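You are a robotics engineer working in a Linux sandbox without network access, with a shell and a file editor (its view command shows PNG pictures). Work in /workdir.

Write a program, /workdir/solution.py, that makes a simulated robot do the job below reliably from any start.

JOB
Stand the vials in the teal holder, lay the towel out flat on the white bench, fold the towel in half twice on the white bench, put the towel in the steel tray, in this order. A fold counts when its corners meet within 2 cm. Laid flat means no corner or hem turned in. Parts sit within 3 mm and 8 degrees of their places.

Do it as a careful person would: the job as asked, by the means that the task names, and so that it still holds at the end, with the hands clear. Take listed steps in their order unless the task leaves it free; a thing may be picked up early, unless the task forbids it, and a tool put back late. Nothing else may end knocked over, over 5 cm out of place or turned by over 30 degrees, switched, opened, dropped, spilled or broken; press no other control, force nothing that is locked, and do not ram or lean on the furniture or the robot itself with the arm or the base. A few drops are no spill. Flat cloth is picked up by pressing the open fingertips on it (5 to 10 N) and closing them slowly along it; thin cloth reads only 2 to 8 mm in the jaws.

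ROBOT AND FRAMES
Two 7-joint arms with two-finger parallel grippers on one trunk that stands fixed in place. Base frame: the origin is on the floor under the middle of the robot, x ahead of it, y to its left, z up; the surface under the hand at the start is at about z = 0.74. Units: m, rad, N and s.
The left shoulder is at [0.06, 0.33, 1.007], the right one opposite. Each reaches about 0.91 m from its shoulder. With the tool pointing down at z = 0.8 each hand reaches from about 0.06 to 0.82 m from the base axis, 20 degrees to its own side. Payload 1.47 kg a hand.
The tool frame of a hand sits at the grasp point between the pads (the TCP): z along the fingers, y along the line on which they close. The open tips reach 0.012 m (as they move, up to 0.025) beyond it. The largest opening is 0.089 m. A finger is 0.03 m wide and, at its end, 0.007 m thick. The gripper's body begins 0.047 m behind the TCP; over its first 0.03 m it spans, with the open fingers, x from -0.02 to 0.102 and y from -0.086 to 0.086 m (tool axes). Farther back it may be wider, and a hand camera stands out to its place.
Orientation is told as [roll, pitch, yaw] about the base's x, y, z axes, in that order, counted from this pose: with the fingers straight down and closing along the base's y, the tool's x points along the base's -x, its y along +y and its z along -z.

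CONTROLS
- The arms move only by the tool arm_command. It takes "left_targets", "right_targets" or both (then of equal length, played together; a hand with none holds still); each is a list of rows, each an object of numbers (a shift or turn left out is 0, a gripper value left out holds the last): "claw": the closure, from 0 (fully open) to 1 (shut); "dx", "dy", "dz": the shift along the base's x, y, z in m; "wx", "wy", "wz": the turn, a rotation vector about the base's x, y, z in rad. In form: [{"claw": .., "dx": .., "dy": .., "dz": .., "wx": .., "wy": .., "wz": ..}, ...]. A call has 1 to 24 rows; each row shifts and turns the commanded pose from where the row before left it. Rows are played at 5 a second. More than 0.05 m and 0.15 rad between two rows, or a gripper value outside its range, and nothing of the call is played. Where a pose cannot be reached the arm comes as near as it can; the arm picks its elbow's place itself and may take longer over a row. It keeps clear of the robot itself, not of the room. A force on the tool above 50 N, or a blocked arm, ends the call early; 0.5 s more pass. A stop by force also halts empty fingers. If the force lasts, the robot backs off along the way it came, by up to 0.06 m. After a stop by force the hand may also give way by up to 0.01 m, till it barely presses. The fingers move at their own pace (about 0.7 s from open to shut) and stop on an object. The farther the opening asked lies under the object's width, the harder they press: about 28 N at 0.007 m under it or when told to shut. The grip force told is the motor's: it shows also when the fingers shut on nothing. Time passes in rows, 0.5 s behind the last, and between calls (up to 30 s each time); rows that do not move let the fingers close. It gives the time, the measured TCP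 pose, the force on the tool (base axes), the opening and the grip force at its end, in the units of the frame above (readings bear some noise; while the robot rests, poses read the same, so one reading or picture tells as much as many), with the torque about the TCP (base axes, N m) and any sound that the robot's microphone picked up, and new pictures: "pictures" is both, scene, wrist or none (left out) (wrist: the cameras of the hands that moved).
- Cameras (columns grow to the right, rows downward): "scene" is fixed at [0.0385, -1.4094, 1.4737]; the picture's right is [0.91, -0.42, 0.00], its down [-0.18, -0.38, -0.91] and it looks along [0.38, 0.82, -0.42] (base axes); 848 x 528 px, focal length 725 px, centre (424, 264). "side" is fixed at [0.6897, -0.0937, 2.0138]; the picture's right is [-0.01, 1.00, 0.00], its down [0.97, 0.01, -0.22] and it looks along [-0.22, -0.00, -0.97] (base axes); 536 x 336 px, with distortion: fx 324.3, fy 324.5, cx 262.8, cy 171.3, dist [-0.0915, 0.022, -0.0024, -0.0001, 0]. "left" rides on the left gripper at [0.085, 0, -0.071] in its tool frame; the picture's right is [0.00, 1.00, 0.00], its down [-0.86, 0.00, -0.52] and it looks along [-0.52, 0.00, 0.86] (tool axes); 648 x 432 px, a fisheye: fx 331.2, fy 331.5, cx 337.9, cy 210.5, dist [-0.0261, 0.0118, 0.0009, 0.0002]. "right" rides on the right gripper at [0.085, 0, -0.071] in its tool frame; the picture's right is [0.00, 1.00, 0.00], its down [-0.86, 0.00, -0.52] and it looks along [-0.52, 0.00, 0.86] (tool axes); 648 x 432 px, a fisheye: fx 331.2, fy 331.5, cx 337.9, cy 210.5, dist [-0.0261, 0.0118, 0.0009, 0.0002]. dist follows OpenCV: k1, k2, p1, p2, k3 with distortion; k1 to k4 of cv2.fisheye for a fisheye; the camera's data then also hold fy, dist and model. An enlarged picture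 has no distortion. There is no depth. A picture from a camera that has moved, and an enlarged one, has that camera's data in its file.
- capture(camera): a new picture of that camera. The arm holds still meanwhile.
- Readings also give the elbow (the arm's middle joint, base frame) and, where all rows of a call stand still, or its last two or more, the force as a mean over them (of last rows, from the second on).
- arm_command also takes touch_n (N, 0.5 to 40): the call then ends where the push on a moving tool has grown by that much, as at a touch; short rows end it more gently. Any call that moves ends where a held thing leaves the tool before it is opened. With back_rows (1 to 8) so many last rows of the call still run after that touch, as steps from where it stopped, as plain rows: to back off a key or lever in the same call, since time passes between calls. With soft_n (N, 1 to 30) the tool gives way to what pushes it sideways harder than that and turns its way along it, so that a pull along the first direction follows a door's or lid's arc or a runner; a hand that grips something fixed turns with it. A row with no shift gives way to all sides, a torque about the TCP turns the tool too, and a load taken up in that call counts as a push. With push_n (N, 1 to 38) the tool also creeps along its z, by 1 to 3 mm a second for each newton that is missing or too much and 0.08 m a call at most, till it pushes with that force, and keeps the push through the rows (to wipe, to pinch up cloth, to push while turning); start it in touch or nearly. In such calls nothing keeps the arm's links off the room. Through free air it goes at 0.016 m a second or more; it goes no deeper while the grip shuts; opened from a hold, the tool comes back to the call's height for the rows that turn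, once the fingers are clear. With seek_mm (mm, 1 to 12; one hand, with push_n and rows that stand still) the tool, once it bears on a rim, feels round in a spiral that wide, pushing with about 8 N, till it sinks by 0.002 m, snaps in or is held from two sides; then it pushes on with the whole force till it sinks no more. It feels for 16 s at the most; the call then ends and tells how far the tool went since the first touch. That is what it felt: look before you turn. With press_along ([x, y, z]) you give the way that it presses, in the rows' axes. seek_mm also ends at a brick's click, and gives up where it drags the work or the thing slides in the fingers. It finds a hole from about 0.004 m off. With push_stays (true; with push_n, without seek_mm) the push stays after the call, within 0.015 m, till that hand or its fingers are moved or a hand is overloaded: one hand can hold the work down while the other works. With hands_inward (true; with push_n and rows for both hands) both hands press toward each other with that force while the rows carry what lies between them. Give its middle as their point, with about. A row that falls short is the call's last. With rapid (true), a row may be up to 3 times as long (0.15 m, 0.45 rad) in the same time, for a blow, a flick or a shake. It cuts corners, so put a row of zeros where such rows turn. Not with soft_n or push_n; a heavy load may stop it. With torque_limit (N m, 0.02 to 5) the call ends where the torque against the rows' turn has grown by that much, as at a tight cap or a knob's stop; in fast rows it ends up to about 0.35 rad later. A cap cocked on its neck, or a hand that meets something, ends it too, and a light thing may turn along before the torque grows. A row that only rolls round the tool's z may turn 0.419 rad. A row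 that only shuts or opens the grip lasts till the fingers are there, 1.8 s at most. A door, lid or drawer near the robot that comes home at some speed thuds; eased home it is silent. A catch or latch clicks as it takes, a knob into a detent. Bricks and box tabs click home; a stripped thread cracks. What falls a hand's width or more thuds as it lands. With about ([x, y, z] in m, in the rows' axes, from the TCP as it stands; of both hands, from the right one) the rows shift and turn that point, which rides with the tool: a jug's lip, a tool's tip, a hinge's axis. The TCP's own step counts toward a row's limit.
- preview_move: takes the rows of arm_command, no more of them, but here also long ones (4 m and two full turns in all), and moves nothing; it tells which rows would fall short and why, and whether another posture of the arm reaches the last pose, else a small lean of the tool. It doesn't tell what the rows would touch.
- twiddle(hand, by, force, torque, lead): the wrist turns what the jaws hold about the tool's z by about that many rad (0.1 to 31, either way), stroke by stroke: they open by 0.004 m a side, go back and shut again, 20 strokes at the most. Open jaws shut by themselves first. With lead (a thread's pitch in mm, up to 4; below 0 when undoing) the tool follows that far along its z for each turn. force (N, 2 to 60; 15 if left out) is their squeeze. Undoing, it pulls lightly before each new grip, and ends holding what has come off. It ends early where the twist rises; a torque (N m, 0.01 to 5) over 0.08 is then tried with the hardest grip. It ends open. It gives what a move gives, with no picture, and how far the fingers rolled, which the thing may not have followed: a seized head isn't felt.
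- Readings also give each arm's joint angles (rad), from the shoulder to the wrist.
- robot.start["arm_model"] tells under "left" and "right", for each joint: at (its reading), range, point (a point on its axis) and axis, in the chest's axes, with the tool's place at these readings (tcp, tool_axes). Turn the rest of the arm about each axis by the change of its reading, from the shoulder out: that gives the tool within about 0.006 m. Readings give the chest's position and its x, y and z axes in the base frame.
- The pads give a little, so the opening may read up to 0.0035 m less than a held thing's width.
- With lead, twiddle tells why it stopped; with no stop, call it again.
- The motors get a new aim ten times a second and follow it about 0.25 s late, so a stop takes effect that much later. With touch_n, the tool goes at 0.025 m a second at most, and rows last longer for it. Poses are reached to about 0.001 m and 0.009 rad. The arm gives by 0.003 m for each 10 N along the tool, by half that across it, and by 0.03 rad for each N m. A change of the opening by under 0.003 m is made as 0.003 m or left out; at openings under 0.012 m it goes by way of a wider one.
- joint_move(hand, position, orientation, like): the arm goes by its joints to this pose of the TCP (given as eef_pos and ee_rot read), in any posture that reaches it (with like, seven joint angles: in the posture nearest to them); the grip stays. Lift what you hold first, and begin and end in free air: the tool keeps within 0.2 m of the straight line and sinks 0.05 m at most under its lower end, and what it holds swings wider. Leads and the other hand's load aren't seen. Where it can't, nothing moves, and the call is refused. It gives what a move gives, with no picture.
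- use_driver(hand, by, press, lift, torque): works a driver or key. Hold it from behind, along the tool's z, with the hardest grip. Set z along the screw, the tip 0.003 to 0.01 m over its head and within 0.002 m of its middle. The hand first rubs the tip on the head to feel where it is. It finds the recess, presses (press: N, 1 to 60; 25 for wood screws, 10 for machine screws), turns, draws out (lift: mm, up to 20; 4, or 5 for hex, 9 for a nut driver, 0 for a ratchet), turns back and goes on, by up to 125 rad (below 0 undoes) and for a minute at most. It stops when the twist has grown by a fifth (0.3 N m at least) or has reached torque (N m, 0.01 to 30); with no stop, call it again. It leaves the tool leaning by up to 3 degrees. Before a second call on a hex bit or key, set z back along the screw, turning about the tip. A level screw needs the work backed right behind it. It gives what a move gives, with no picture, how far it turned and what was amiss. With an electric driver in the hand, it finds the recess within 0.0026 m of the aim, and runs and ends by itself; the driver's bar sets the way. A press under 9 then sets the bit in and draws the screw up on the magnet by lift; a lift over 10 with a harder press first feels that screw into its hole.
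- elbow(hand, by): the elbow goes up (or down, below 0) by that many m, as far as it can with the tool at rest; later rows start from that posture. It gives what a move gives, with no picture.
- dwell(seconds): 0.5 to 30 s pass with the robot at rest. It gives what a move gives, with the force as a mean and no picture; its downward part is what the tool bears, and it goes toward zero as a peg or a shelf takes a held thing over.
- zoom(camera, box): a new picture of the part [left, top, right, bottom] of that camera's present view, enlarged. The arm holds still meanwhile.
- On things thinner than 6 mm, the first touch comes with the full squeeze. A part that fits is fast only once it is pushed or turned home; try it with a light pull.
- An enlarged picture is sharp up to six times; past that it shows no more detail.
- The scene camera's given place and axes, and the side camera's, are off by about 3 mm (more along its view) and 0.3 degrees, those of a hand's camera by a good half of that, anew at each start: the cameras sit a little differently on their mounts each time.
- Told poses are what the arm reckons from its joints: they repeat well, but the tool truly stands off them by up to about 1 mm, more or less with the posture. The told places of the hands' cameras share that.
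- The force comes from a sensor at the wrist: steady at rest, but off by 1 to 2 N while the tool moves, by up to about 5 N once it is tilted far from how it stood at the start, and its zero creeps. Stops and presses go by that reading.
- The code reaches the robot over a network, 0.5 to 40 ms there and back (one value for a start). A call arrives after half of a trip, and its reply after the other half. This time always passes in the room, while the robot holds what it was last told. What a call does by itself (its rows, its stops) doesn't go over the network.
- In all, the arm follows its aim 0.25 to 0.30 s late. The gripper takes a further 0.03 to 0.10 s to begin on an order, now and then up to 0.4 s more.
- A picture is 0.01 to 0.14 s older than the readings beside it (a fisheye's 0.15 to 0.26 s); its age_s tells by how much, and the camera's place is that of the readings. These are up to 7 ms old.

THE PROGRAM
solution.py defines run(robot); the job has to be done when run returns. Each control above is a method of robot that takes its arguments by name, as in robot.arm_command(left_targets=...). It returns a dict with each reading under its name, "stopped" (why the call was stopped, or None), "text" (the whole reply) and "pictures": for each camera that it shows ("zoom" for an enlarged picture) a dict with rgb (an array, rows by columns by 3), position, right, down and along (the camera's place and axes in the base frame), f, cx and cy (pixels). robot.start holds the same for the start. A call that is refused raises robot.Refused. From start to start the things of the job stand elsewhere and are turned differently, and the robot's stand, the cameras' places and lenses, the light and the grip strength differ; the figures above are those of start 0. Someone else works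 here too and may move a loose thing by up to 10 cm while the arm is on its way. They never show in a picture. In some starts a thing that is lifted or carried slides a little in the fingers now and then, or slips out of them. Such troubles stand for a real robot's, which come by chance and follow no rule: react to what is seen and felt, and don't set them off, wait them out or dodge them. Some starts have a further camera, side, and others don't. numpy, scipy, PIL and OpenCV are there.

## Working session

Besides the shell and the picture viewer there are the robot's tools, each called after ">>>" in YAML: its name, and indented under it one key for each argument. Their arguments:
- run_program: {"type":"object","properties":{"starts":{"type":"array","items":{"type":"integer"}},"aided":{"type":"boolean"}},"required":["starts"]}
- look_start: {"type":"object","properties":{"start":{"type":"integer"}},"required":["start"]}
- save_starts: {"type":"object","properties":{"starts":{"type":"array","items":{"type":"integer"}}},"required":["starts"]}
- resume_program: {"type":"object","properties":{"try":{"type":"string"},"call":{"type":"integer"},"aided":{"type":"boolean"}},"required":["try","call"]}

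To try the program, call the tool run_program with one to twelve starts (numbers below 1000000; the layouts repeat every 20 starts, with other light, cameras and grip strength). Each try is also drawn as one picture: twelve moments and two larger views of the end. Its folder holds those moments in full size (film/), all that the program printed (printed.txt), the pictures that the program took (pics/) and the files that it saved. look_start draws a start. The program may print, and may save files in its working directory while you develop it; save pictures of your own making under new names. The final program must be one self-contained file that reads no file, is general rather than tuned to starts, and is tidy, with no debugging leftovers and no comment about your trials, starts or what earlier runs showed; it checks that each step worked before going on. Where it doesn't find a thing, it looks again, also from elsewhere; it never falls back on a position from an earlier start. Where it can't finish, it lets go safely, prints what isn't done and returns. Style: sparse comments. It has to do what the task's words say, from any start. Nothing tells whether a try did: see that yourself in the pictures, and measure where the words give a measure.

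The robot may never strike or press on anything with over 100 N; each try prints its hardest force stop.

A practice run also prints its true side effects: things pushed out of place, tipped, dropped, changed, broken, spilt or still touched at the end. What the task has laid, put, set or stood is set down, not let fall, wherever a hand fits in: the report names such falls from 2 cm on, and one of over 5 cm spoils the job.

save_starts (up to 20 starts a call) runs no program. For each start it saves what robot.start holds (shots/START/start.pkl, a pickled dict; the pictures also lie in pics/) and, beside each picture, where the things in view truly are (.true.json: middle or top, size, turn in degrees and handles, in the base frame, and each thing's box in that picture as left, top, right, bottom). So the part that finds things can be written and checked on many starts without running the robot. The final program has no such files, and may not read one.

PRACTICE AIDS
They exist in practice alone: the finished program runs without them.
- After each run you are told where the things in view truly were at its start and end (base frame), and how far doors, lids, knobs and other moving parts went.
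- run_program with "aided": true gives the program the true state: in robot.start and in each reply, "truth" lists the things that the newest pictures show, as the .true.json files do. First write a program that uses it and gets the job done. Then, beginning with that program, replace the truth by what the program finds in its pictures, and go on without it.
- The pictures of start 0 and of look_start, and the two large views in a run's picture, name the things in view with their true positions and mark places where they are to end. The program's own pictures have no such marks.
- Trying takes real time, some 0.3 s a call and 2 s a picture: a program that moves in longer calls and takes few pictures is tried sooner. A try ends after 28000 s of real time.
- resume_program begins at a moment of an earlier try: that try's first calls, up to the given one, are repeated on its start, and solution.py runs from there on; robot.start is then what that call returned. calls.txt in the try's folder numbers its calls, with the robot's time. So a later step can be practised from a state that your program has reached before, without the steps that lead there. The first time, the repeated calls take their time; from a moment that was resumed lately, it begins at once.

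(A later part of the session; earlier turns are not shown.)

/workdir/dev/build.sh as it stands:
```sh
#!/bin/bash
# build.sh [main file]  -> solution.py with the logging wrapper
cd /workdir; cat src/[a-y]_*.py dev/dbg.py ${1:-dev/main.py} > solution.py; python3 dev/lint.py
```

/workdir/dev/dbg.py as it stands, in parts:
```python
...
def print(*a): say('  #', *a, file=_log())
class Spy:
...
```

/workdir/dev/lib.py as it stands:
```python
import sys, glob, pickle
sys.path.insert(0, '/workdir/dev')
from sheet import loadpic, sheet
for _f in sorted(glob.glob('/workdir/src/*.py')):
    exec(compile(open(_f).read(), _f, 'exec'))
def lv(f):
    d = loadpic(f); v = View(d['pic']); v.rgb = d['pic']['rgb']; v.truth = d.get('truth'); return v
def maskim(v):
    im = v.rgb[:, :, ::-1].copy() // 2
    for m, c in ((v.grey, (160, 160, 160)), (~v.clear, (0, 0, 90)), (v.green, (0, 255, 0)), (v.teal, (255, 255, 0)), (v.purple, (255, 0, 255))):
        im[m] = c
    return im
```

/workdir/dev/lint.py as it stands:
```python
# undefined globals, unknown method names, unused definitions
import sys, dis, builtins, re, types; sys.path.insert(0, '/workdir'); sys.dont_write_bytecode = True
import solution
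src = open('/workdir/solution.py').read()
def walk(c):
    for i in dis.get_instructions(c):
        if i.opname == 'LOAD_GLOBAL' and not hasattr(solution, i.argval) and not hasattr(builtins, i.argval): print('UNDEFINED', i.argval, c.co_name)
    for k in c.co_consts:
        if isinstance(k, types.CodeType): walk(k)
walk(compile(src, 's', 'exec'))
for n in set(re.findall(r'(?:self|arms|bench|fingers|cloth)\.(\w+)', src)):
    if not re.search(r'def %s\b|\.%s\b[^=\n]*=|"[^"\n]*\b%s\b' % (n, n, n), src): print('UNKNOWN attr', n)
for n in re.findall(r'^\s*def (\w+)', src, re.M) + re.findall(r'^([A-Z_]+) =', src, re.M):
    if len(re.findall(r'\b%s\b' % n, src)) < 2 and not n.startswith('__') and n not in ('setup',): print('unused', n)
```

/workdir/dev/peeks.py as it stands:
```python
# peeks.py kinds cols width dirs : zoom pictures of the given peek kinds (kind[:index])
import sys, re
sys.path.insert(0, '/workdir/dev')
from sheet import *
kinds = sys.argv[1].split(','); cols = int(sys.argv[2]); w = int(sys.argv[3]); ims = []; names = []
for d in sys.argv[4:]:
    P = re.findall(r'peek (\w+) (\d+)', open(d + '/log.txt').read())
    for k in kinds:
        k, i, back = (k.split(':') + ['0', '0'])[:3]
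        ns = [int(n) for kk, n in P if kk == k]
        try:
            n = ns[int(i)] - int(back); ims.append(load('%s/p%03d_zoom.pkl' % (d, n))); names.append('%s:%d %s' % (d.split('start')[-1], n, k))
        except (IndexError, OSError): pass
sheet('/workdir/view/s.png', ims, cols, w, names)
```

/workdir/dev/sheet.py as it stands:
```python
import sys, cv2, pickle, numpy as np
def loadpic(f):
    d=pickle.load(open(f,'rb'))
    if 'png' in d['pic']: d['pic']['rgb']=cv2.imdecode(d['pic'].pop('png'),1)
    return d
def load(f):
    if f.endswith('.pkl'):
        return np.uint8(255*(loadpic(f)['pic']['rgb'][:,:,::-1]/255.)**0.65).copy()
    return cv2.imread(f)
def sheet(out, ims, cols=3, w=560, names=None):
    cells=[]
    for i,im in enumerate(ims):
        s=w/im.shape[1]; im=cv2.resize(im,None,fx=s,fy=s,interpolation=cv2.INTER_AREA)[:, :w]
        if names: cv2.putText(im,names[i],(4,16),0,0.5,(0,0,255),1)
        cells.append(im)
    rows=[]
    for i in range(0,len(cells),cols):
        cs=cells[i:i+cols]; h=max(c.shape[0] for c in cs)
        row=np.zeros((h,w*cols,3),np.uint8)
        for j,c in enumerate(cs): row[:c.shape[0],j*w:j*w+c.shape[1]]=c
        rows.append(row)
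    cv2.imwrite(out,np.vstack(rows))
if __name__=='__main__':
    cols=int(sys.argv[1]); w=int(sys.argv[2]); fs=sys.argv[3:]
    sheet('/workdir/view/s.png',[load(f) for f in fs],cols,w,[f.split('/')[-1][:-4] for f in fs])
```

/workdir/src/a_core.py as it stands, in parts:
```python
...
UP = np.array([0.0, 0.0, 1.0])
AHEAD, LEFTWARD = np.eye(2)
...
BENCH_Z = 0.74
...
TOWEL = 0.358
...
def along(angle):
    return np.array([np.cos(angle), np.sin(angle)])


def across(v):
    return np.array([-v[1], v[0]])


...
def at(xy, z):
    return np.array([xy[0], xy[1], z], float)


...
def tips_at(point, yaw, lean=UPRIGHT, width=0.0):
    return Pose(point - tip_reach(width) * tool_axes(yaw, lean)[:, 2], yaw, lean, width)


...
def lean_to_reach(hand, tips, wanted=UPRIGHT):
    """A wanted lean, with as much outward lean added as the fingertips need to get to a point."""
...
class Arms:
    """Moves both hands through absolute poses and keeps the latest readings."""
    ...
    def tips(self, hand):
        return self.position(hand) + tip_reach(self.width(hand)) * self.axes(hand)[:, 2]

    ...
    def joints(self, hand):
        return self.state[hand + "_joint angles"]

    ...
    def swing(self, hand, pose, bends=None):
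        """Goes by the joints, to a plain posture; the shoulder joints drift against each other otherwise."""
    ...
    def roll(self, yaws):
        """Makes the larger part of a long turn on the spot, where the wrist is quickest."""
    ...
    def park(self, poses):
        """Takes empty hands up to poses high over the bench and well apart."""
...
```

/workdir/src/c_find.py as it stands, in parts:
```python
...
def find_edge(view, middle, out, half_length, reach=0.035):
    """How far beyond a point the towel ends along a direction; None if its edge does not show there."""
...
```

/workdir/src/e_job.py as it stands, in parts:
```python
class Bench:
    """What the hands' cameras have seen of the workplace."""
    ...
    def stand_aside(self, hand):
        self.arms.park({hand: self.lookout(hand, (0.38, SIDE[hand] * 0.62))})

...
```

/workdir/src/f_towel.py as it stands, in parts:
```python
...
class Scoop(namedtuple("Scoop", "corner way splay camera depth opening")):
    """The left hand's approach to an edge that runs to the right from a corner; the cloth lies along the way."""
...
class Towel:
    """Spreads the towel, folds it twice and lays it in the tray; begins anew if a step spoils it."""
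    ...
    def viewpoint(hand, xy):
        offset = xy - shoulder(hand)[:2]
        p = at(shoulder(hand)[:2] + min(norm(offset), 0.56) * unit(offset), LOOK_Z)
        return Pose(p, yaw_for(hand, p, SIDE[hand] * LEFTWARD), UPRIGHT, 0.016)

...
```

View /workdir/view/s.png

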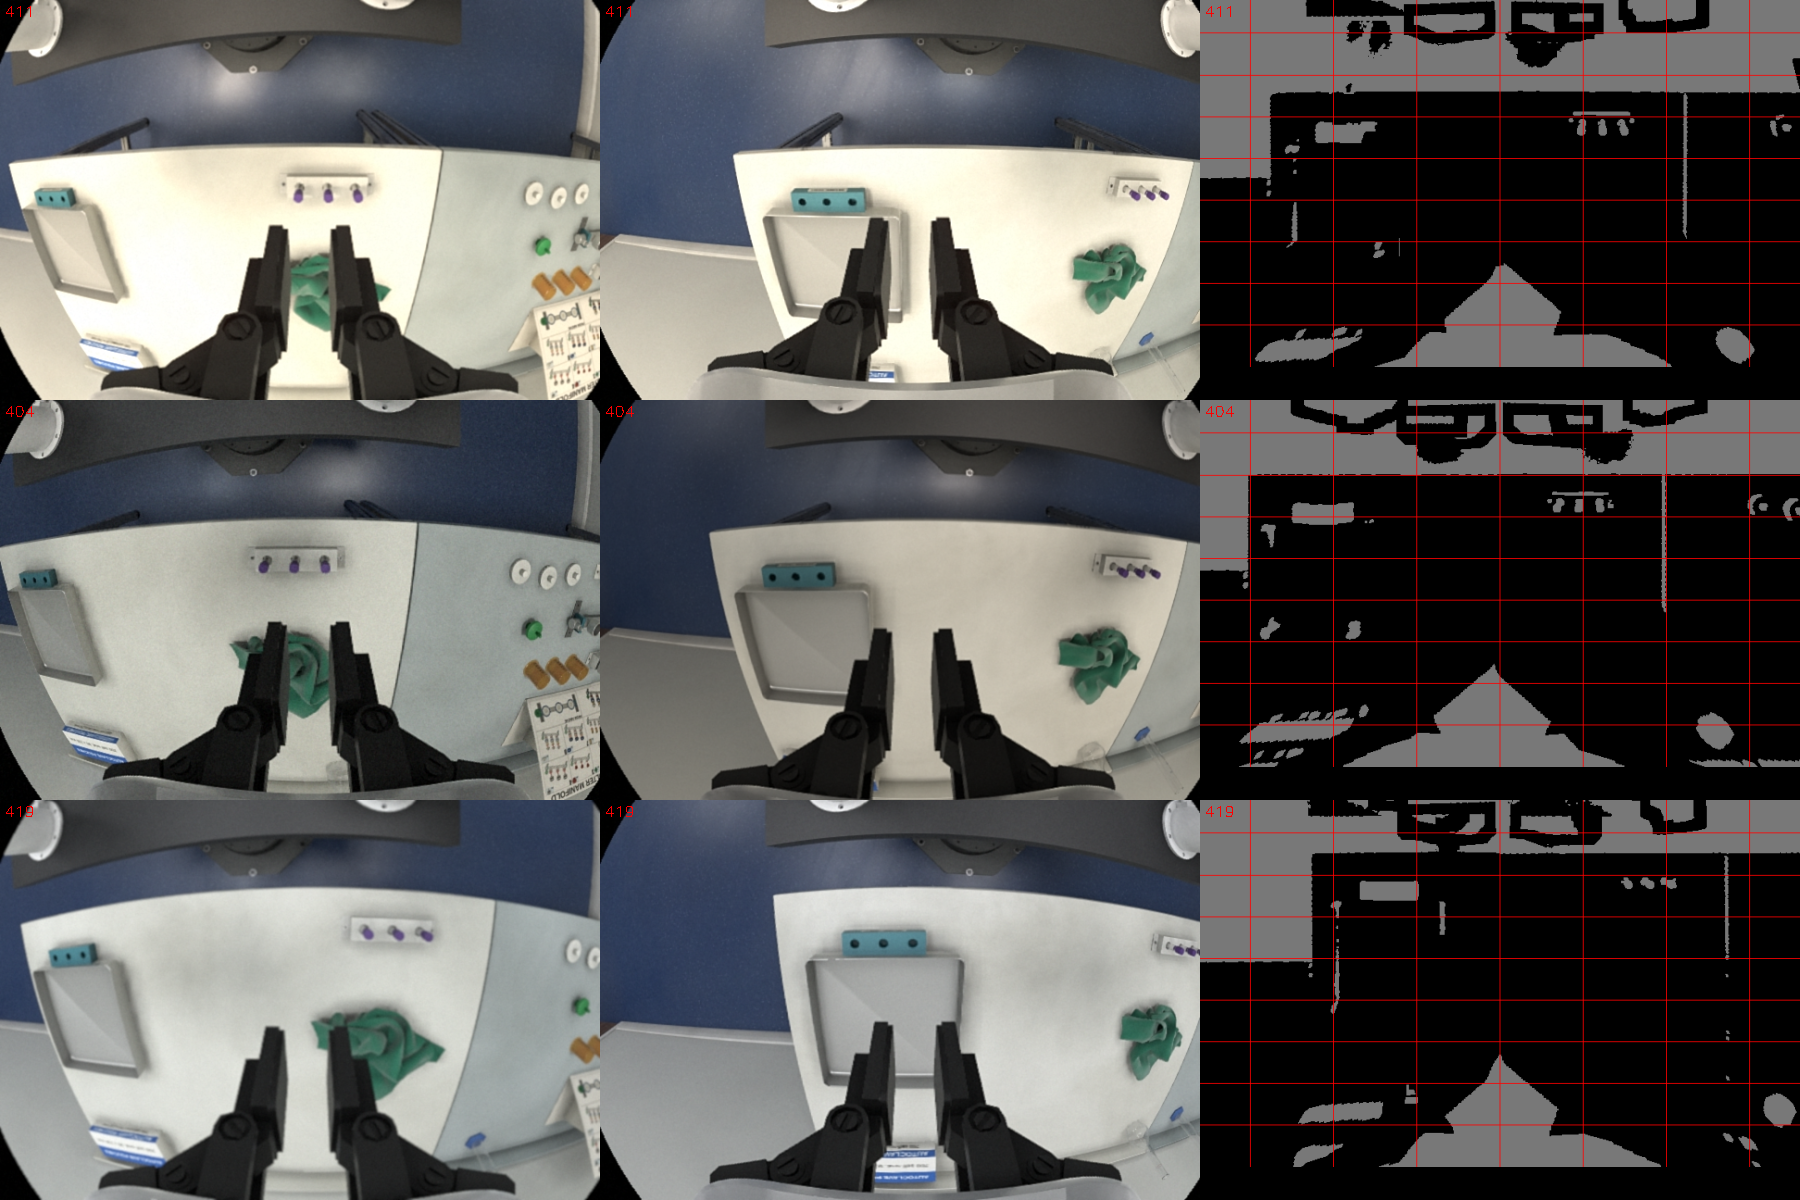

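```bash
cd /workdir && python3 - <<'E'
exec(open('/workdir/dev/lib.py').read())
ims=[];names=[]
for f,m in (('runs/067_start411/p103_left.pkl',[.538,.01]),(sorted(glob.glob('runs/067_start415/p07*_left.pkl'))[0],[.544,.01])):
    v=lv(f); ims+=[v.rgb[:,:,::-1],maskim(v)]; names+=[f[-20:]]*2
    c=np.array(m)+[-TOWEL/2,TOWEL/4]
    print([find_edge(v,c-.03*b,a,.015) for a,b in ((-AHEAD,LEFTWARD),(LEFTWARD,-AHEAD))])
sheet('/workdir/view/s.png',ims,2,648,names)
E
```

```text
[None, np.float64(0.0029999999999999957)]
[None, np.float64(0.0005000000000000004)]
```

View /workdir/view/s.png

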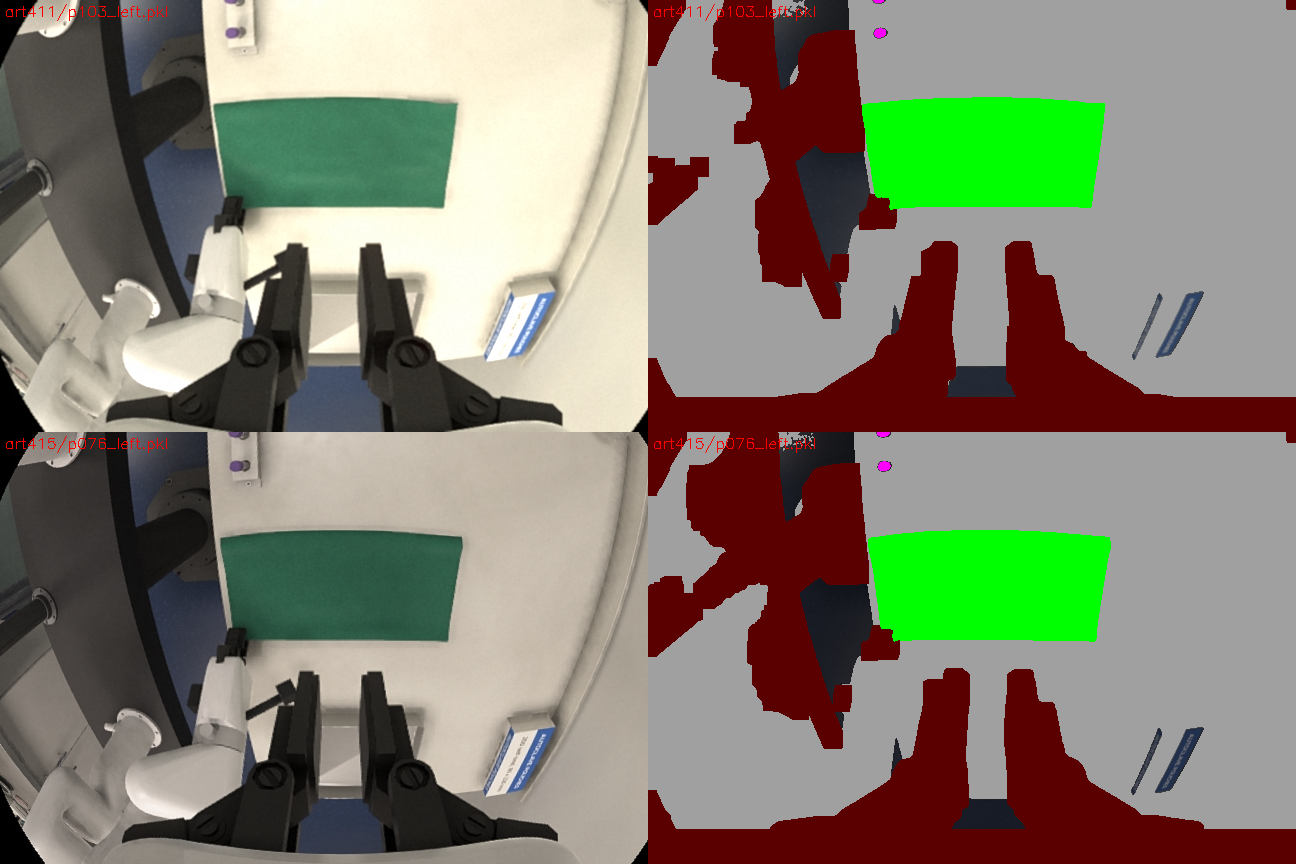

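```bash
cd /workdir && cat dev/ik.py; cat dev/x11.py; cat > dev/x13.py <<'E'

def run(robot):
    np.set_printoptions(precision=2, suppress=True, legacy='1.25')
    r = Spy(robot); a = Arms(r); b = Bench(a); b.stand_aside('right')
    h = int(np.asarray(robot.start['pictures']['scene']['rgb'], np.int64).sum())
    def go(tag, poses, step=.02):
        ok = a.go({'left': [p._replace(p=p.p + .004 * UP) for p in poses]}, step); q = np.array(a.joints('left'))
        print(tag, ok, q)
    for spot, head in (((.49, .01), 0), ((.49, .06), .03), ((.545, .06), .12)):
        for V in range(3):
            spot = np.array(spot); way = along(head); left = across(way)
            near, far = (spot + s * TOWEL / 2 * way + TOWEL / 4 * left - .006 * way for s in (-1, 1))
            print('---', spot, head, V)
            a.park({'left': Towel.viewpoint('left', spot + .1 * LEFTWARD)}); a.swing('left', Towel.viewpoint('left', spot + .1 * LEFTWARD), (0, 1.3, 1.8))
            sc = Scoop(near, way, 0, -1, .018, .08); u = sc.pose; ready = u(.018, -.03, .12); e = .153
            a.go({'left': a.aim['left']._replace(p=ready.p + at(.1 * way + .05 * left, .1))}); a.roll({'left': ready.yaw})
            go('ready', [ready], .045)
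            go('entry', [u(e - .044, -.06, .05), u(e, -.05, .03), u(e, -.01, .006)], .045)
            go('end', [u(e, .031), u(e - .034, .028), u(.018, .018), u(.018, .018, width=0)], .01)
            if V == 1:
                a.state = r.elbow(hand='left', by=.2); print('elbow', np.array(a.joints('left')))
            start, yaw = a.tips('left'), a.aim['left'].yaw
            def pose(s):
                p = start + np.sin(np.pi * s / 2) ** 2 * (at(far - .035 * way - .009 * left, BENCH_Z + .02) - start) + .105 * np.sin(np.pi * s) * UP
                lean = np.interp(s, (0, .7), (.8, -.45)) * way + (V == 2) * np.interp(s, (0, .125, .4, .7), (0, .35, .35, 0)) * left
                return tips_at(p, yaw, lean_to_reach('left', p, lean))
            for ss in ((.125,), (.25,), (.375,), (.5,), (.625, .75, .85, 1)): go('f%.2f %s' % (ss[-1], pose(ss[-1]).lean), [pose(s) for s in ss])
E
dev/build.sh dev/x13.py
```

```text
import pickle, numpy as np, glob
exec(open('/workdir/src/a_core.py').read())
from scipy.optimize import least_squares
S = pickle.load(open('/workdir/shots/0/start.pkl', 'rb')); M = S['arm_model']; CH = np.array(S['chest position'])
for m in M.values():
    if isinstance(m, dict): m['joints'] = [dict(zip(('at', 'range', 'point', 'axis'), v)) for v in zip(m['at'], m['range'], m['point'], m['axis'])]
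def fk(h, q):
    m = M[h]; R = np.eye(3); t = np.zeros(3); pts = []
    for j, a in zip(m['joints'], q):
        p = np.array(j['point']); pts.append(R @ p + t + CH)
        r = Rotation.from_rotvec(np.array(j['axis']) * (a - j['at'])).as_matrix()
        t = t + R @ (p - r @ p); R = R @ r
    T = np.array(m['tool_axes']); T = T.T if TR else T
    return R @ np.array(m['tcp']) + t + CH, R @ T, pts
TR = True
def ik(h, pose, q0=None, free7=True):
    m = M[h]; lo, hi = np.array([j['range'] for j in m['joints']]).T.astype(float)
    if free7: lo[6], hi[6] = -9, 9
    if q0 is None: q0 = np.array([-SIDE[h] * azimuth(h, pose.p), 0, 0, 1.9, 0, 1.2, wrist_turn(h, pose.p, pose.yaw) - np.pi])
    q0 = np.clip(q0, lo + 1e-3, hi - 1e-3); A = tool_axes(pose.yaw, pose.lean)
    def f(q):
        p, R, _ = fk(h, q); return np.r_[(p - pose.p) * 3, Rotation.from_matrix(R @ A.T).as_rotvec(), 0.003 * (q - q0)]
    r = least_squares(f, q0, bounds=(lo, hi)); return r.x, np.linalg.norm(r.fun[:6])
if __name__ == '__main__':
    print([j['range'] for j in M['left']['joints']])
    for x in (0.35, 0.40, 0.45, 0.52):
        for phi in (0, -0.4):
            out = []
            for y in (-0.04, 0.08):
                p = at((x, y), .745); yaw = yaw_for('left', p, across(along(phi))); q = None
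                for l in np.linspace(0, .92, 7): q, e = ik('left', tips_at(p, yaw, l * along(phi)), q)
                out.append((q.round(1).tolist(), round(e, 3)))
            print(x, phi, *out)

def run(robot):
    r, a, b, t = setup(robot, 0, .1)
    mode = int(np.asarray(robot.start['pictures']['scene']['rgb'], np.int64).sum()) % 3
    J = lambda s: print(s, np.round(a.joints('left'), 2), 'el', np.round(a.state['left_elbow'], 2), 'F', a.force('left'), a.force('right'), 'R7', a.joints('right')[6])
    print('mode', mode)
    for corner, tray in (((.485, .095), (.527, -.415)), ((.55, .10), (.577, -.365)), ((.47, .13), (.477, -.265)), ((.49, .09), (.427, -.415))):
        corner, tray = np.array(corner), np.array(tray); way, left = AHEAD, LEFTWARD; tilt = (.8, .8, .65)[mode]; splay = ((.55, .35), (.65, .5), (.55, .35))[mode]
        a.park({h: t.viewpoint(h, corner + [.09, -.09 + .15 * SIDE[h]]) for h in HANDS}); J('park')
        def under(inset, depth, h=.01, w=.06):
            k = turned(way, -np.interp(inset, (.02, .12), splay[::-1]))
            return lower_tip_at(at(corner - inset * left + depth * way, BENCH_Z + h), yaw_for('left', corner, across(k)), tilt * k, w)
        held = corner - .163 * left; yr = yaw_for('right', held, -left)
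        a.go({'right': tips_at(at(held + [.025, .008], BENCH_Z + .058), yr, .2 * way + .3 * left)})
        p = under(.02, -.03, .12)
        like = [-azimuth('left', p.p) + .4, .5, -.4, 2.5, 0., -.7, 1.8]
        a.state = r.joint_move(hand='left', position=p.p.tolist(), orientation=Rotation.from_matrix(tool_axes(p.yaw, p.lean) @ FINGERS_DOWN).as_euler('xyz').tolist(), like=like)
        a.aim['left'] = p; J('ready')
        a.go({'left': [under(.09, -.05, .03), under(.11, -.015)]}); J('entry')
        a.go({'left': [under(.11, .04), under(.02, .03), under(.02, .03, w=0.)], 'right': [a.aim['right']] + 2 * [tips_at(at(held + [.01, 0], BENCH_Z + .03), yr, .2 * way + .15 * left)]}, step=.015); J('end')
        mid = corner + [.02, -.09]; top = .98
        def poses(xy, z, lean):
            return {h: tips_at(at(xy + SIDE[h] * .07 * left, z), yaw_for(h, xy, SIDE[h] * left), lean_to_reach(h, at(xy + SIDE[h] * .07 * left, z), lean * way - (splay[1] if h == 'left' else 0) * left)) for h in HANDS}
        for xy, z, lean in ((mid + [.02, 0], .83, .15), (mid + [.06, 0], top, 0), (tray, top, 0), (tray + [.115, 0], .93, 0), (tray - [.02, 0], .84, .2)):
            ok = a.go(poses(xy, z, lean), .025); J('carry %d' % ok)
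UNKNOWN attr LOOKOUTS
```

>>> run_program:
  starts: [19]
  aided: true

```text
start 19: the program ran to its end; ended at 272 s after 145 calls; force stops 0; side effects: none; picture: runs/068_start19/film.png
truly, at the start (base frame, m): spore vial middle [0.311, 0.39, 0.774], turned -90.0 degrees; spore vial middle [0.311, 0.345, 0.774], turned -90.0 degrees; spore vial middle [0.311, 0.3, 0.774], turned -90.0 degrees; towel middle [0.523, 0.34, 0.761], its own corners [[0.523, 0.318, 0.741], [0.473, 0.217, 0.75], [0.596, 0.371, 0.741], [0.546, 0.486, 0.741]], 24% lying open; white bench top [0.593, 0.045, 0.74], turned -90.0 degrees; tray top [0.477, -0.265, 0.744], turned -90.0 degrees; steel tray middle [0.459, -0.265, 0.76], turned -90.0 degrees
truly, at the end (base frame, m): spore vial middle [0.311, 0.39, 0.774], turned -90.0 degrees; spore vial middle [0.311, 0.345, 0.774], turned -90.0 degrees; spore vial middle [0.311, 0.3, 0.774], turned -90.0 degrees; towel middle [0.523, 0.34, 0.761], its own corners [[0.523, 0.318, 0.741], [0.473, 0.217, 0.75], [0.596, 0.371, 0.741], [0.546, 0.486, 0.741]], 24% lying open; white bench top [0.593, 0.045, 0.74], turned -90.0 degrees; tray top [0.477, -0.265, 0.744], turned -90.0 degrees; measuring flask middle [0.859, 0.445, 0.845], turned -80.0 degrees
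```

```bash
cd /workdir && grep "^  #" runs/068_start19/log.txt | cut -c4-120 | tr -s ' '
```

```text
 --- [0.49 0.01] 0 0
 ready True [ 0.62 -0.62 0.5 2.91 -0.86 0.56 0.23]
 entry True [ 0.42 0.4 0.85 2.38 -1.56 1.01 0.9 ]
 end True [ 0.26 0.11 0.79 2.77 -1.79 0.76 1.14]
 f0.12 [0.58 0. ] True [ 0.18 -0.19 0.65 2.79 -1.25 0.33 0.45]
 f0.25 [0.35 0. ] True [ 0.43 -0.21 0.31 2.71 -0.45 0.41 -0.43]
 f0.38 [0.13 0. ] True [ 0.47 -0.07 0.16 2.42 -0.1 0.69 -0.87]
 f0.50 [-0.09 0. ] True [ 0.4 0.2 0.11 2.01 0.02 1.01 -1.08]
 f1.00 [-0.36 -0.04] True [ 0.29 1.09 0.09 0.86 0.07 1.52 -1.24]
 --- [0.49 0.01] 0 1
 ready True [ 0.62 -0.62 0.51 2.92 -0.87 0.56 0.24]
 entry True [ 0.41 0.39 0.85 2.39 -1.57 1.01 0.9 ]
 end True [ 0.25 0.11 0.8 2.77 -1.8 0.77 1.15]
 elbow [ 0.25 0.11 0.8 2.77 -1.8 0.77 1.15]
 f0.12 [0.58 0. ] True [ 0.17 -0.19 0.66 2.8 -1.26 0.31 0.46]
 f0.25 [0.35 0. ] True [ 0.43 -0.21 0.31 2.71 -0.45 0.4 -0.43]
 f0.38 [0.13 0. ] True [ 0.47 -0.07 0.15 2.42 -0.09 0.68 -0.88]
 f0.50 [-0.09 0. ] True [ 0.41 0.19 0.1 2.02 0.04 1. -1.08]
 f1.00 [-0.36 -0.04] True [ 0.29 1.08 0.09 0.88 0.08 1.51 -1.24]
 --- [0.49 0.01] 0 2
 ready True [ 0.62 -0.61 0.51 2.91 -0.87 0.56 0.25]
 entry True [ 0.43 0.39 0.84 2.38 -1.55 1.01 0.9 ]
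 end True [ 0.27 0.11 0.78 2.77 -1.79 0.77 1.14]
 f0.12 [0.58 0.35] True [ 0.27 0.06 0.81 2.56 -1.01 0.89 0.31]
 f0.25 [0.35 0.35] True [ 0.18 0. 0.74 2.44 -0.66 0.89 -0.18]
 f0.38 [0.13 0.35] True [ 0.12 0.15 0.67 2.17 -0.5 1.08 -0.49]
 f0.50 [-0.09 0.23] True [ 0.04 0.36 0.62 1.85 -0.36 1.24 -0.75]
 f1.00 [-0.36 -0.04] True [ 0.11 1.14 0.5 0.86 -0.28 1.53 -1.1 ]
 --- [0.49 0.06] 0.03 0
 ready True [ 0.66 -0.81 0.44 3.05 -0.76 0.56 0.1 ]
 entry True [ 0.16 0.35 1.05 2.51 -1.6 1.02 0.94]
 end True [-0.05 -0.02 1.04 2.88 -1.86 0.67 1.22]
 f0.12 [0.58 0.02] True [ 0.01 -0.36 0.73 2.93 -1.16 0.18 0.33]
 f0.25 [0.35 0.01] True [ 0.5 -0.32 0.14 2.82 -0.45 0.39 -0.51]
 f0.38 [0.13 0. ] True [ 0.59 -0.16 -0.06 2.52 -0.12 0.67 -0.92]
 f0.50 [-0.09 -0. ] True [ 0.54 0.12 -0.13 2.12 0.07 0.99 -1.17]
 f1.00 [-0.41 -0.03] True [ 0.3 1.06 -0.09 0.92 0.2 1.57 -1.34]
 --- [0.49 0.06] 0.03 1
 ready True [ 0.66 -0.82 0.44 3.05 -0.74 0.56 0.09]
 entry True [ 0.15 0.35 1.05 2.52 -1.6 1.01 0.94]
 end True [-0.02 -0.02 1. 2.88 -1.86 0.67 1.21]
 elbow [-0.02 -0.02 1. 2.88 -1.86 0.67 1.21]
 f0.12 [0.58 0.02] True [ 0. -0.36 0.72 2.93 -1.19 0.17 0.36]
 f0.25 [0.35 0.01] True [ 0.5 -0.32 0.14 2.81 -0.46 0.4 -0.49]
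 f0.38 [0.13 0. ] True [ 0.59 -0.15 -0.06 2.52 -0.13 0.68 -0.92]
 f0.50 [-0.09 -0. ] True [ 0.54 0.13 -0.13 2.11 0.07 1. -1.17]
 f1.00 [-0.41 -0.03] True [ 0.3 1.07 -0.09 0.9 0.2 1.58 -1.34]
 --- [0.49 0.06] 0.03 2
 ready True [ 0.66 -0.82 0.44 3.05 -0.75 0.56 0.08]
 entry True [ 0.15 0.35 1.05 2.51 -1.61 1.02 0.94]
 end True [-0.06 -0.02 1.04 2.88 -1.87 0.67 1.22]
 f0.12 [0.57 0.37] True [ 0.02 -0.13 0.97 2.71 -0.93 0.74 0.24]
 f0.25 [0.34 0.36] True [ 0.05 -0.16 0.78 2.57 -0.55 0.79 -0.3 ]
 f0.38 [0.12 0.35] True [-0.01 0.03 0.69 2.29 -0.43 1.01 -0.59]
 f0.50 [-0.1 0.23] True [-0.07 0.26 0.63 1.98 -0.32 1.17 -0.82]
 f1.00 [-0.41 -0.03] True [ 0.02 1.12 0.51 0.9 -0.29 1.58 -1.13]
 --- [0.55 0.06] 0.12 0
 ready True [ 0.39 -0.56 0.54 2.87 -0.93 0.5 0.24]
 entry True [ 0.26 0.43 0.85 2.35 -1.6 1.01 0.87]
 end True [ 0.09 0.15 0.79 2.73 -1.84 0.77 1.12]
 f0.12 [0.57 0.07] True [-0.01 -0.13 0.69 2.73 -1.3 0.33 0.46]
 f0.25 [0.35 0.04] True [ 0.18 -0.15 0.42 2.65 -0.44 0.4 -0.46]
 f0.38 [0.13 0.02] True [ 0.19 -0. 0.3 2.34 -0.1 0.7 -0.88]
 f0.50 [-0.09 -0.01] True [ 0.14 0.26 0.26 1.93 -0.03 1.03 -1.04]
 f1.00 [-0.27 -0.1 ] True [ 0.11 1.07 0.21 0.91 -0.03 1.42 -1.2 ]
 --- [0.55 0.06] 0.12 1
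 ready True [ 0.41 -0.56 0.53 2.87 -0.93 0.51 0.24]
 entry True [ 0.28 0.43 0.83 2.34 -1.59 1. 0.87]
 end True [ 0.12 0.15 0.77 2.73 -1.84 0.77 1.11]
 elbow [ 0.12 0.15 0.77 2.73 -1.84 0.77 1.11]
 f0.12 [0.57 0.07] True [ 0.01 -0.13 0.67 2.73 -1.31 0.34 0.46]
 f0.25 [0.35 0.04] True [ 0.2 -0.15 0.41 2.64 -0.44 0.41 -0.45]
 f0.38 [0.13 0.02] True [ 0.21 -0.01 0.28 2.35 -0.11 0.69 -0.88]
 f0.50 [-0.09 -0.01] True [ 0.15 0.26 0.24 1.94 -0.02 1.03 -1.05]
 f1.00 [-0.27 -0.1 ] True [ 0.12 1.06 0.2 0.92 -0.01 1.41 -1.21]
 --- [0.55 0.06] 0.12 2
 ready True [ 0.4 -0.56 0.53 2.87 -0.93 0.5 0.25]
 entry True [ 0.28 0.42 0.83 2.35 -1.59 1. 0.87]
 end True [ 0.11 0.15 0.77 2.73 -1.84 0.76 1.12]
 f0.12 [0.53 0.42] True [ 0.12 0.12 0.81 2.51 -1.05 0.91 0.3 ]
 f0.25 [0.31 0.39] True [ 0.01 0.07 0.77 2.37 -0.7 0.92 -0.17]
 f0.38 [0.09 0.36] True [-0.05 0.23 0.72 2.09 -0.55 1.11 -0.48]
 f0.50 [-0.12 0.22] True [-0.14 0.46 0.72 1.76 -0.43 1.28 -0.71]
 f1.00 [-0.27 -0.1 ] True [-0.06 1.13 0.59 0.9 -0.36 1.45 -1.07]
```

```bash
cd /workdir && sed -n '/^80 /,/== stow/p' runs/067_start400/log.txt | cut -c1-420; python3 dev/peeks.py scooped:0,turned:0,lying:1 6 320 runs/067_start400 runs/067_start402 runs/067_start404 runs/067_start407 runs/067_start423 runs/067_start428
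```

```text
80 capture 2s {'camera': 'left'} [[0.477,0.094,0.879],[0.476,0.095,0.878],[0.649,0.103,0.741],[0.653,0.105,0.745]] open 0.31 top 0.88
  # far [0.6615 0.105 ]
  #   TRUE n80 open 0.31 top 0.880 [[0.477, 0.094, 0.879], [0.476, 0.095, 0.878], [0.649, 0.103, 0.741], [0.653, 0.105, 0.745]] d [2, 6, 221, 221, 221, 222]
81 arm_command 11s t=150.7 L n11 [0.6189,0.0949,0.8293] r[0.39,0.02,1.58] F[0.2,-1.1,-0.4] w0.0025 g28 j7 -1.41 R n11 [0.6295,-0.0699,0.8187] r[0.68,-0.13,0.15] F[-0.6,2.2,0.1] w0.0025 g28 j7 2.57 
82 capture 2s {'camera': 'left'} [[0.618,0.101,0.825],[0.617,0.102,0.825],[0.649,0.103,0.741],[0.653,0.105,0.746]] open 0.26 top 0.826
  # far [0.6565 0.105 ]
  #   TRUE n82 open 0.26 top 0.826 [[0.618, 0.101, 0.825], [0.617, 0.102, 0.825], [0.649, 0.103, 0.741], [0.653, 0.105, 0.746]] d [1, 7, 86, 87, 90, 90]
83 arm_command 6s t=152.1 L n4 [0.6298,0.0954,0.7819] r[0.38,0.03,1.58] F[0.5,-0.9,-0.4] w0.0025 g28 j7 -1.43 R n4 [0.6424,-0.0695,0.7713] r[0.69,0.0,-0.0] F[-0.7,2.9,1.6] w0.0025 g28 j7 2.71 
84 zoom 2s {'camera': 'left','box': [138,135,538,385]} [[0.629,0.102,0.778],[0.628,0.103,0.777],[0.647,0.103,0.741],[0.652,0.106,0.744]] open 0.26 top 0.779
  #   peek turned 84 [0.0025, 0.0025]
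  #   TRUE n84 open 0.26 top 0.779 [[0.629, 0.102, 0.778], [0.628, 0.103, 0.777], [0.647, 0.103, 0.741], [0.652, 0.106, 0.744]] d [2, 7, 41, 41, 41, 41]
85 arm_command 8s t=154.6 L n8 [0.6508,0.0959,0.8107] r[0.37,0.03,1.58] F[0.1,0.0,0.1] w0.0395 g0 j7 -1.29 R n8 [0.6418,-0.0947,0.8149] r[0.69,0.0,-0.0] F[-0.3,1.0,0.0] w0.0137 g0 j7 2.74  !! left hand out of reach,approached as far as the arm can: row 6 (row 6: the arm is stretched; short by 0.017 m and 0.0 rad)
86 arm_command 2s t=156.3 L n5 [0.6443,0.0931,0.8144] r[0.0,0.0,1.58] F[0.3,0.1,0.0] w0.0000 g23 j7 -1.35 
87 arm_command 6s t=159.1 L n11 [0.6447,0.093,0.824] r[0.0,0.0,1.58] F[0.1,0.3,-0.3] w0.0000 g23 j7 -1.35 
88 arm_command 1s t=160.2 L n2 [0.6452,0.0932,0.8597] r[0.0,0.0,1.58] F[0.2,0.0,-0.2] w0.0000 g22 j7 -1.34 R n2 [0.6418,-0.0946,0.8608] r[0.69,0.0,-0.0] F[-0.1,1.2,-0.1] w0.0137 g0 j7 2.81 
89 arm_command 4s t=163.9 L n16 [0.5731,0.1627,1.1394] r[0.0,0.01,1.65] F[0.3,-0.1,-0.6] w0.0160 g0 j7 -1.26 R n16 [0.5737,-0.1366,1.1398] r[0.0,0.0,1.57] F[0.5,-0.1,-0.4] w0.0163 g0 j7 1.95 
90 arm_command 2s t=166.2 L n9 [0.5726,0.1631,1.1407] r[0.0,-0.0,-1.56] F[0.0,0.0,-0.1] w0.0160 g0 j7 1.70 
91 arm_command 1s t=167.2 L n2 [0.5727,0.1633,1.1406] r[-0.0,-0.0,-1.57] F[0.3,0.1,-0.1] w0.0160 g0 j7 1.70 R n2 [0.5737,-0.1363,1.1403] r[0.0,0.0,1.57] F[0.4,0.0,-0.4] w0.0163 g0 j7 1.95 
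92 joint_move 2s t=169.0 L n0 [0.5725,0.1643,1.1399] r[-0.0,0.0,-1.57] F[0.2,0.1,-0.2] w0.0160 g0 j7 1.88 R n0 [0.5737,-0.1363,1.1403] r[0.0,0.0,1.57] F[0.6,0.1,-0.3] w0.0163 g0 j7 1.95 {'hand': 'left','position': [0.5723721365634185,0.16362940436811346,1.1400000000000001],'orientation': [0.0,0.0,-1.5707963267948966],'like': [0.3139664728029039,0.0,0.0,1.178,0.0,1.714,1.8847627995978007]}
93 capture 2s {'camera': 'left'} [[0.652,0.106,0.747],[0.645,0.109,0.749],[0.649,0.103,0.741],[0.653,0.105,0.742]] open 0.27 top 0.759
94 capture 1s {'camera': 'right'} [[0.652,0.106,0.747],[0.645,0.109,0.749],[0.649,0.103,0.741],[0.653,0.105,0.742]] open 0.27 top 0.759
  # cloth share 0.254 whole 1 ragged 0.002 sides [0.183 0.178 0.178 0.183] missing [0.004 0.003 0.004 0.003] quad [[0.65, 0.111], [0.468, 0.091], [0.491, -0.086], [0.669, -0.071]]
  #   TRUE n94 open 0.27 top 0.759 [[0.652, 0.106, 0.747], [0.645, 0.109, 0.749], [0.649, 0.103, 0.741], [0.653, 0.105, 0.742]] d [5, 5, 7, 8, 11, 11]
95 zoom 1s {'camera': 'scene','box': [388,230,513,334]} [[0.652,0.106,0.747],[0.645,0.109,0.749],[0.649,0.103,0.741],[0.653,0.105,0.742]] open 0.27 top 0.759
  #   peek lying 95 [0.016, 0.0163]
  #   TRUE n95 open 0.27 top 0.759 [[0.652, 0.106, 0.747], [0.645, 0.109, 0.749], [0.649, 0.103, 0.741], [0.653, 0.105, 0.742]] d [5, 5, 7, 8, 11, 11]
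  # == stow
```

View /workdir/view/s.png

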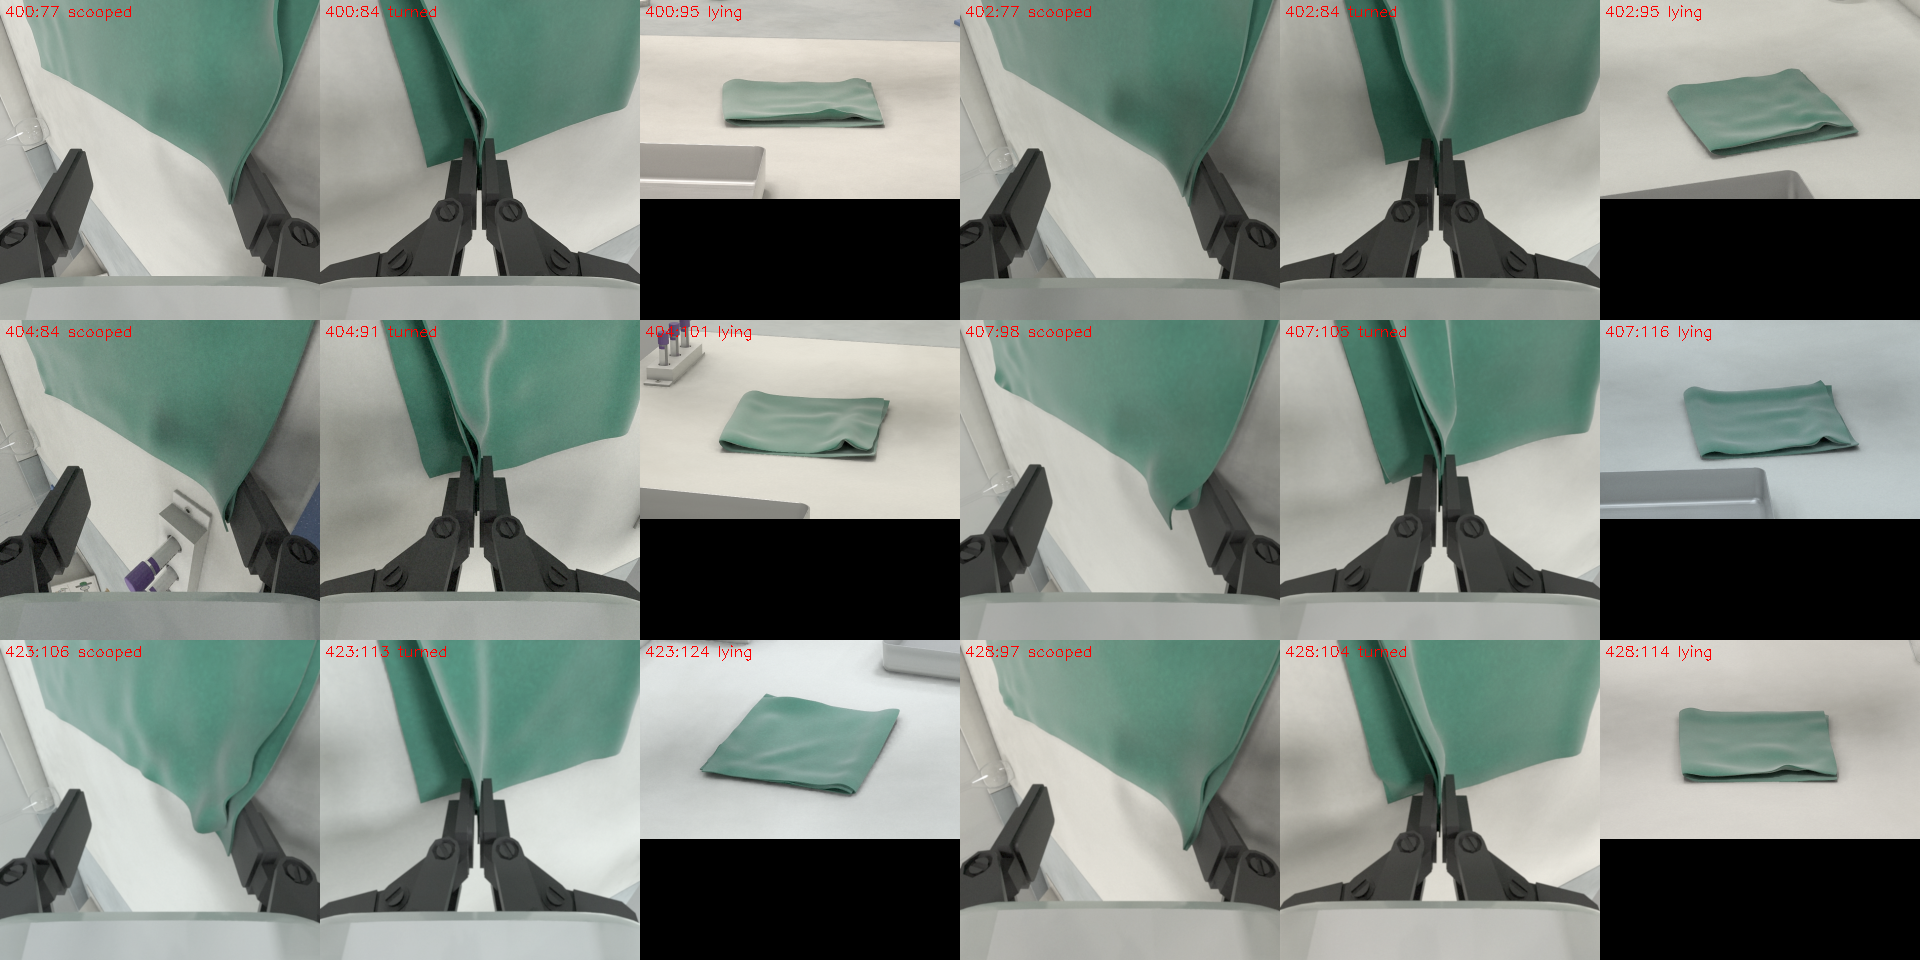

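```bash
cd /workdir && for d in runs/045_* runs/056_* runs/029_*; do echo ${d#runs/} $(sed -n '/== spread/,/== fold_once/p' $d/log.txt | awk '/== fold_once/{exit}1' | grep -o "NOTE .\|widths.*\|apart 0....\|missing \[[^]]*\]" | sed 's/widths //;s/missing /m/;s/apart /a/;s/NOTE /| /;s/0\.00*//g' | tr '\n' ' '); done
```

```text
045_start320 | d [2, 29] a0.431 m[1 16 6 0.116] | h [29, 29] a0.321 m[3 2 3 1]
045_start321 | d [29, 2] a0.432 m[1 1 56 99] | h [29, 29] a0.321 m[7 9 6 2]
045_start322 | d [19, 19] a0.431 m[3 14 57 49] | h [27, 27] a0.327 m[4 4 4 2]
045_start324 | d [19, 3] a0.430 m[1 11 49 84] m[0. 17 52 0.101] | h [3, 3] a0.321 m[3 2 5 2]
045_start325 | d [2, 24] a0.432 m[2 23 61 0.14 ] | h [27, 27] a0.325 m[3 2 9 2]
045_start326 | d [27, 24] a0.433 m[1 11 34 33] | h [27, 27] a0.315 m[8 7 3 1 ]
045_start327 | d [28, 28] a0.429 m[1 11 54 35] | h [32, 28] a0.324 m[3 3 5 1]
045_start331 | d [29, 29] a0.430 m[3 1 58 42] m[2 1 6 63] | h [29, 29] a0.324 m[6 1 5 2]
045_start335 | d [16, 16] a0.429 m[1 18 61 0.126] m[5 25 59 0.15 ] | h [29, 29] a0.325 m[1 2 1 3]
045_start339 | d [2, 26] a0.431 m[2 12 5 8 ] | h [26, 26] a0.320 m[1 3 5 2]
045_start343 | d [32, 19] a0.432 m[19 46 87 2] | h [24, 27] a0.317 m[5 5 6 5]
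045_start348
056_start360 | d [27, 21] a0.431 m[2 52 0.129 1] | h [27, 27] a0.325 m[3 3 1 3]
056_start361 | d [24, 24] a0.432 m[2 12 32 44] | h [28, 28] a0.319 m[4 3 3 1] | h [28, 2] a0.328 m[7 3 5 4]
056_start362 | d [32, 23] a0.431 m[3 11 45 37] | h [28, 28] a0.328 m[8 8 6 1]
056_start364 | d [35, 2] a0.432 m[63 23 13 2 ] m[1 16 6 0.117] | h [85, 27] a0.325 m[11 5 6 3] | h [27, 2] a0.329 m[4 4 3 3]
056_start365 | d [21, 23] a0.429 m[4 26 71 0.172] | h [28, 28] a0.325 m[4 7 2 2]
056_start366 | d [25, 27] a0.428 m[5 16 48 27] | h [35, 27] a0.319 m[4 11 7 4] | h [27, 2] a0.327 m[3 6 3 5]
056_start367 | d [31, 24] a0.431 m[1 1 46 32] | h [29, 24] a0.325 m[7 4 1 2]
056_start371 | d [17, 2] a0.426 m[2 25 25 57] m[0. 28 27 77] | h [29, 29] a0.322 m[5 5 2 2]
056_start375 | d [31, 23] a0.426 m[15 68 0.112 2] m[17 75 0.141 1] | h [29, 29] a0.325 m[7 1 12 2] | h [29, 29] a0.320 m[4 17 5 7] | h [29, 23] a0.328 m[1 1 18 3] | h [23, 23] a0.326 m[12 5 16 1] | h [29, ] [29, ] [29, 23] a0.298 m[6 15 9 16]
056_start379 | d [36, 29] a0.430 m[1 7 57 72] m[1 9 58 88] | h [23, 29] a0.315 m[6 6 6 1]
056_start383 | d [32, 26] a0.434 m[2 18 32 52] | h [29, 29] a0.325 m[4 2 7 3]
056_start388 | d [36, 28] a0.429 m[1 8 54 44] | h [104, 28] a0.321 m[11 6 7 1] | h [28, 2] a0.329 m[5 3 1 4]
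029_start240 | d [31, 23] a0.429 m[18 51 0.117 1] | h [27, 27] a0.324 m[3 1 2 1]
029_start241 | d [3, 19] a0.430 m[18 52 95 2] | h [19, 3] a0.329 m[3 5 5 2]
029_start242 | d [26, 23] a0.430 m[2 1 5 4 ] m[2 13 48 44] | h [26, 23] a0.331 m[5 2 5 1]
029_start244 | d [31, 2] a0.431 m[7 18 69 51] m[15 6 0.114 1] | h [27, 27] a0.330 m[8 6 2 3]
029_start245 | d [32, 29] a0.433 m[1 7 66 74] | h [29, 29] a0.330 m[5 2 7 1]
029_start246 | d [2, 2] a0.427 m[1 23 59 0.138] | h [23, 29] a0.316 m[6 9 4 4]
029_start247 | d [28, 28] a0.432 m[2 23 25 53] | h [28, 28] a0.329 m[6 6 14 2] | h [28, 24] a0.336 m[5 3 12 5] | h [28, 28] a0.339 m[7 7 13 3] | h [28, 28] a0.336 m[5 5 9 1 ]
029_start251 | d [2, 17] a0.433 m[18 48 49 3] m[17 5 0.1 2] | h [27, 27] a0.335 m[5 5 3 2]
029_start255 | d [29, 29] a0.434 m[68 19 7 22] m[1 24 34 92] | h [26, 32] a0.307 m[8 1 1 4]
029_start259 | d [28, 25] a0.433 m[2 16 37 55] m[0. 19 32 91] | h [31, 31] a0.331 m[4 2 7 4]
029_start263 | d [24, 21] a0.431 m[2 14 56 69] | h [28, 28] a0.332 m[8 7 5 1]
029_start268 | d [28, 28] a0.432 m[3 9 62 98] | h [28, 28] a0.331 m[8 6 5 1]
```

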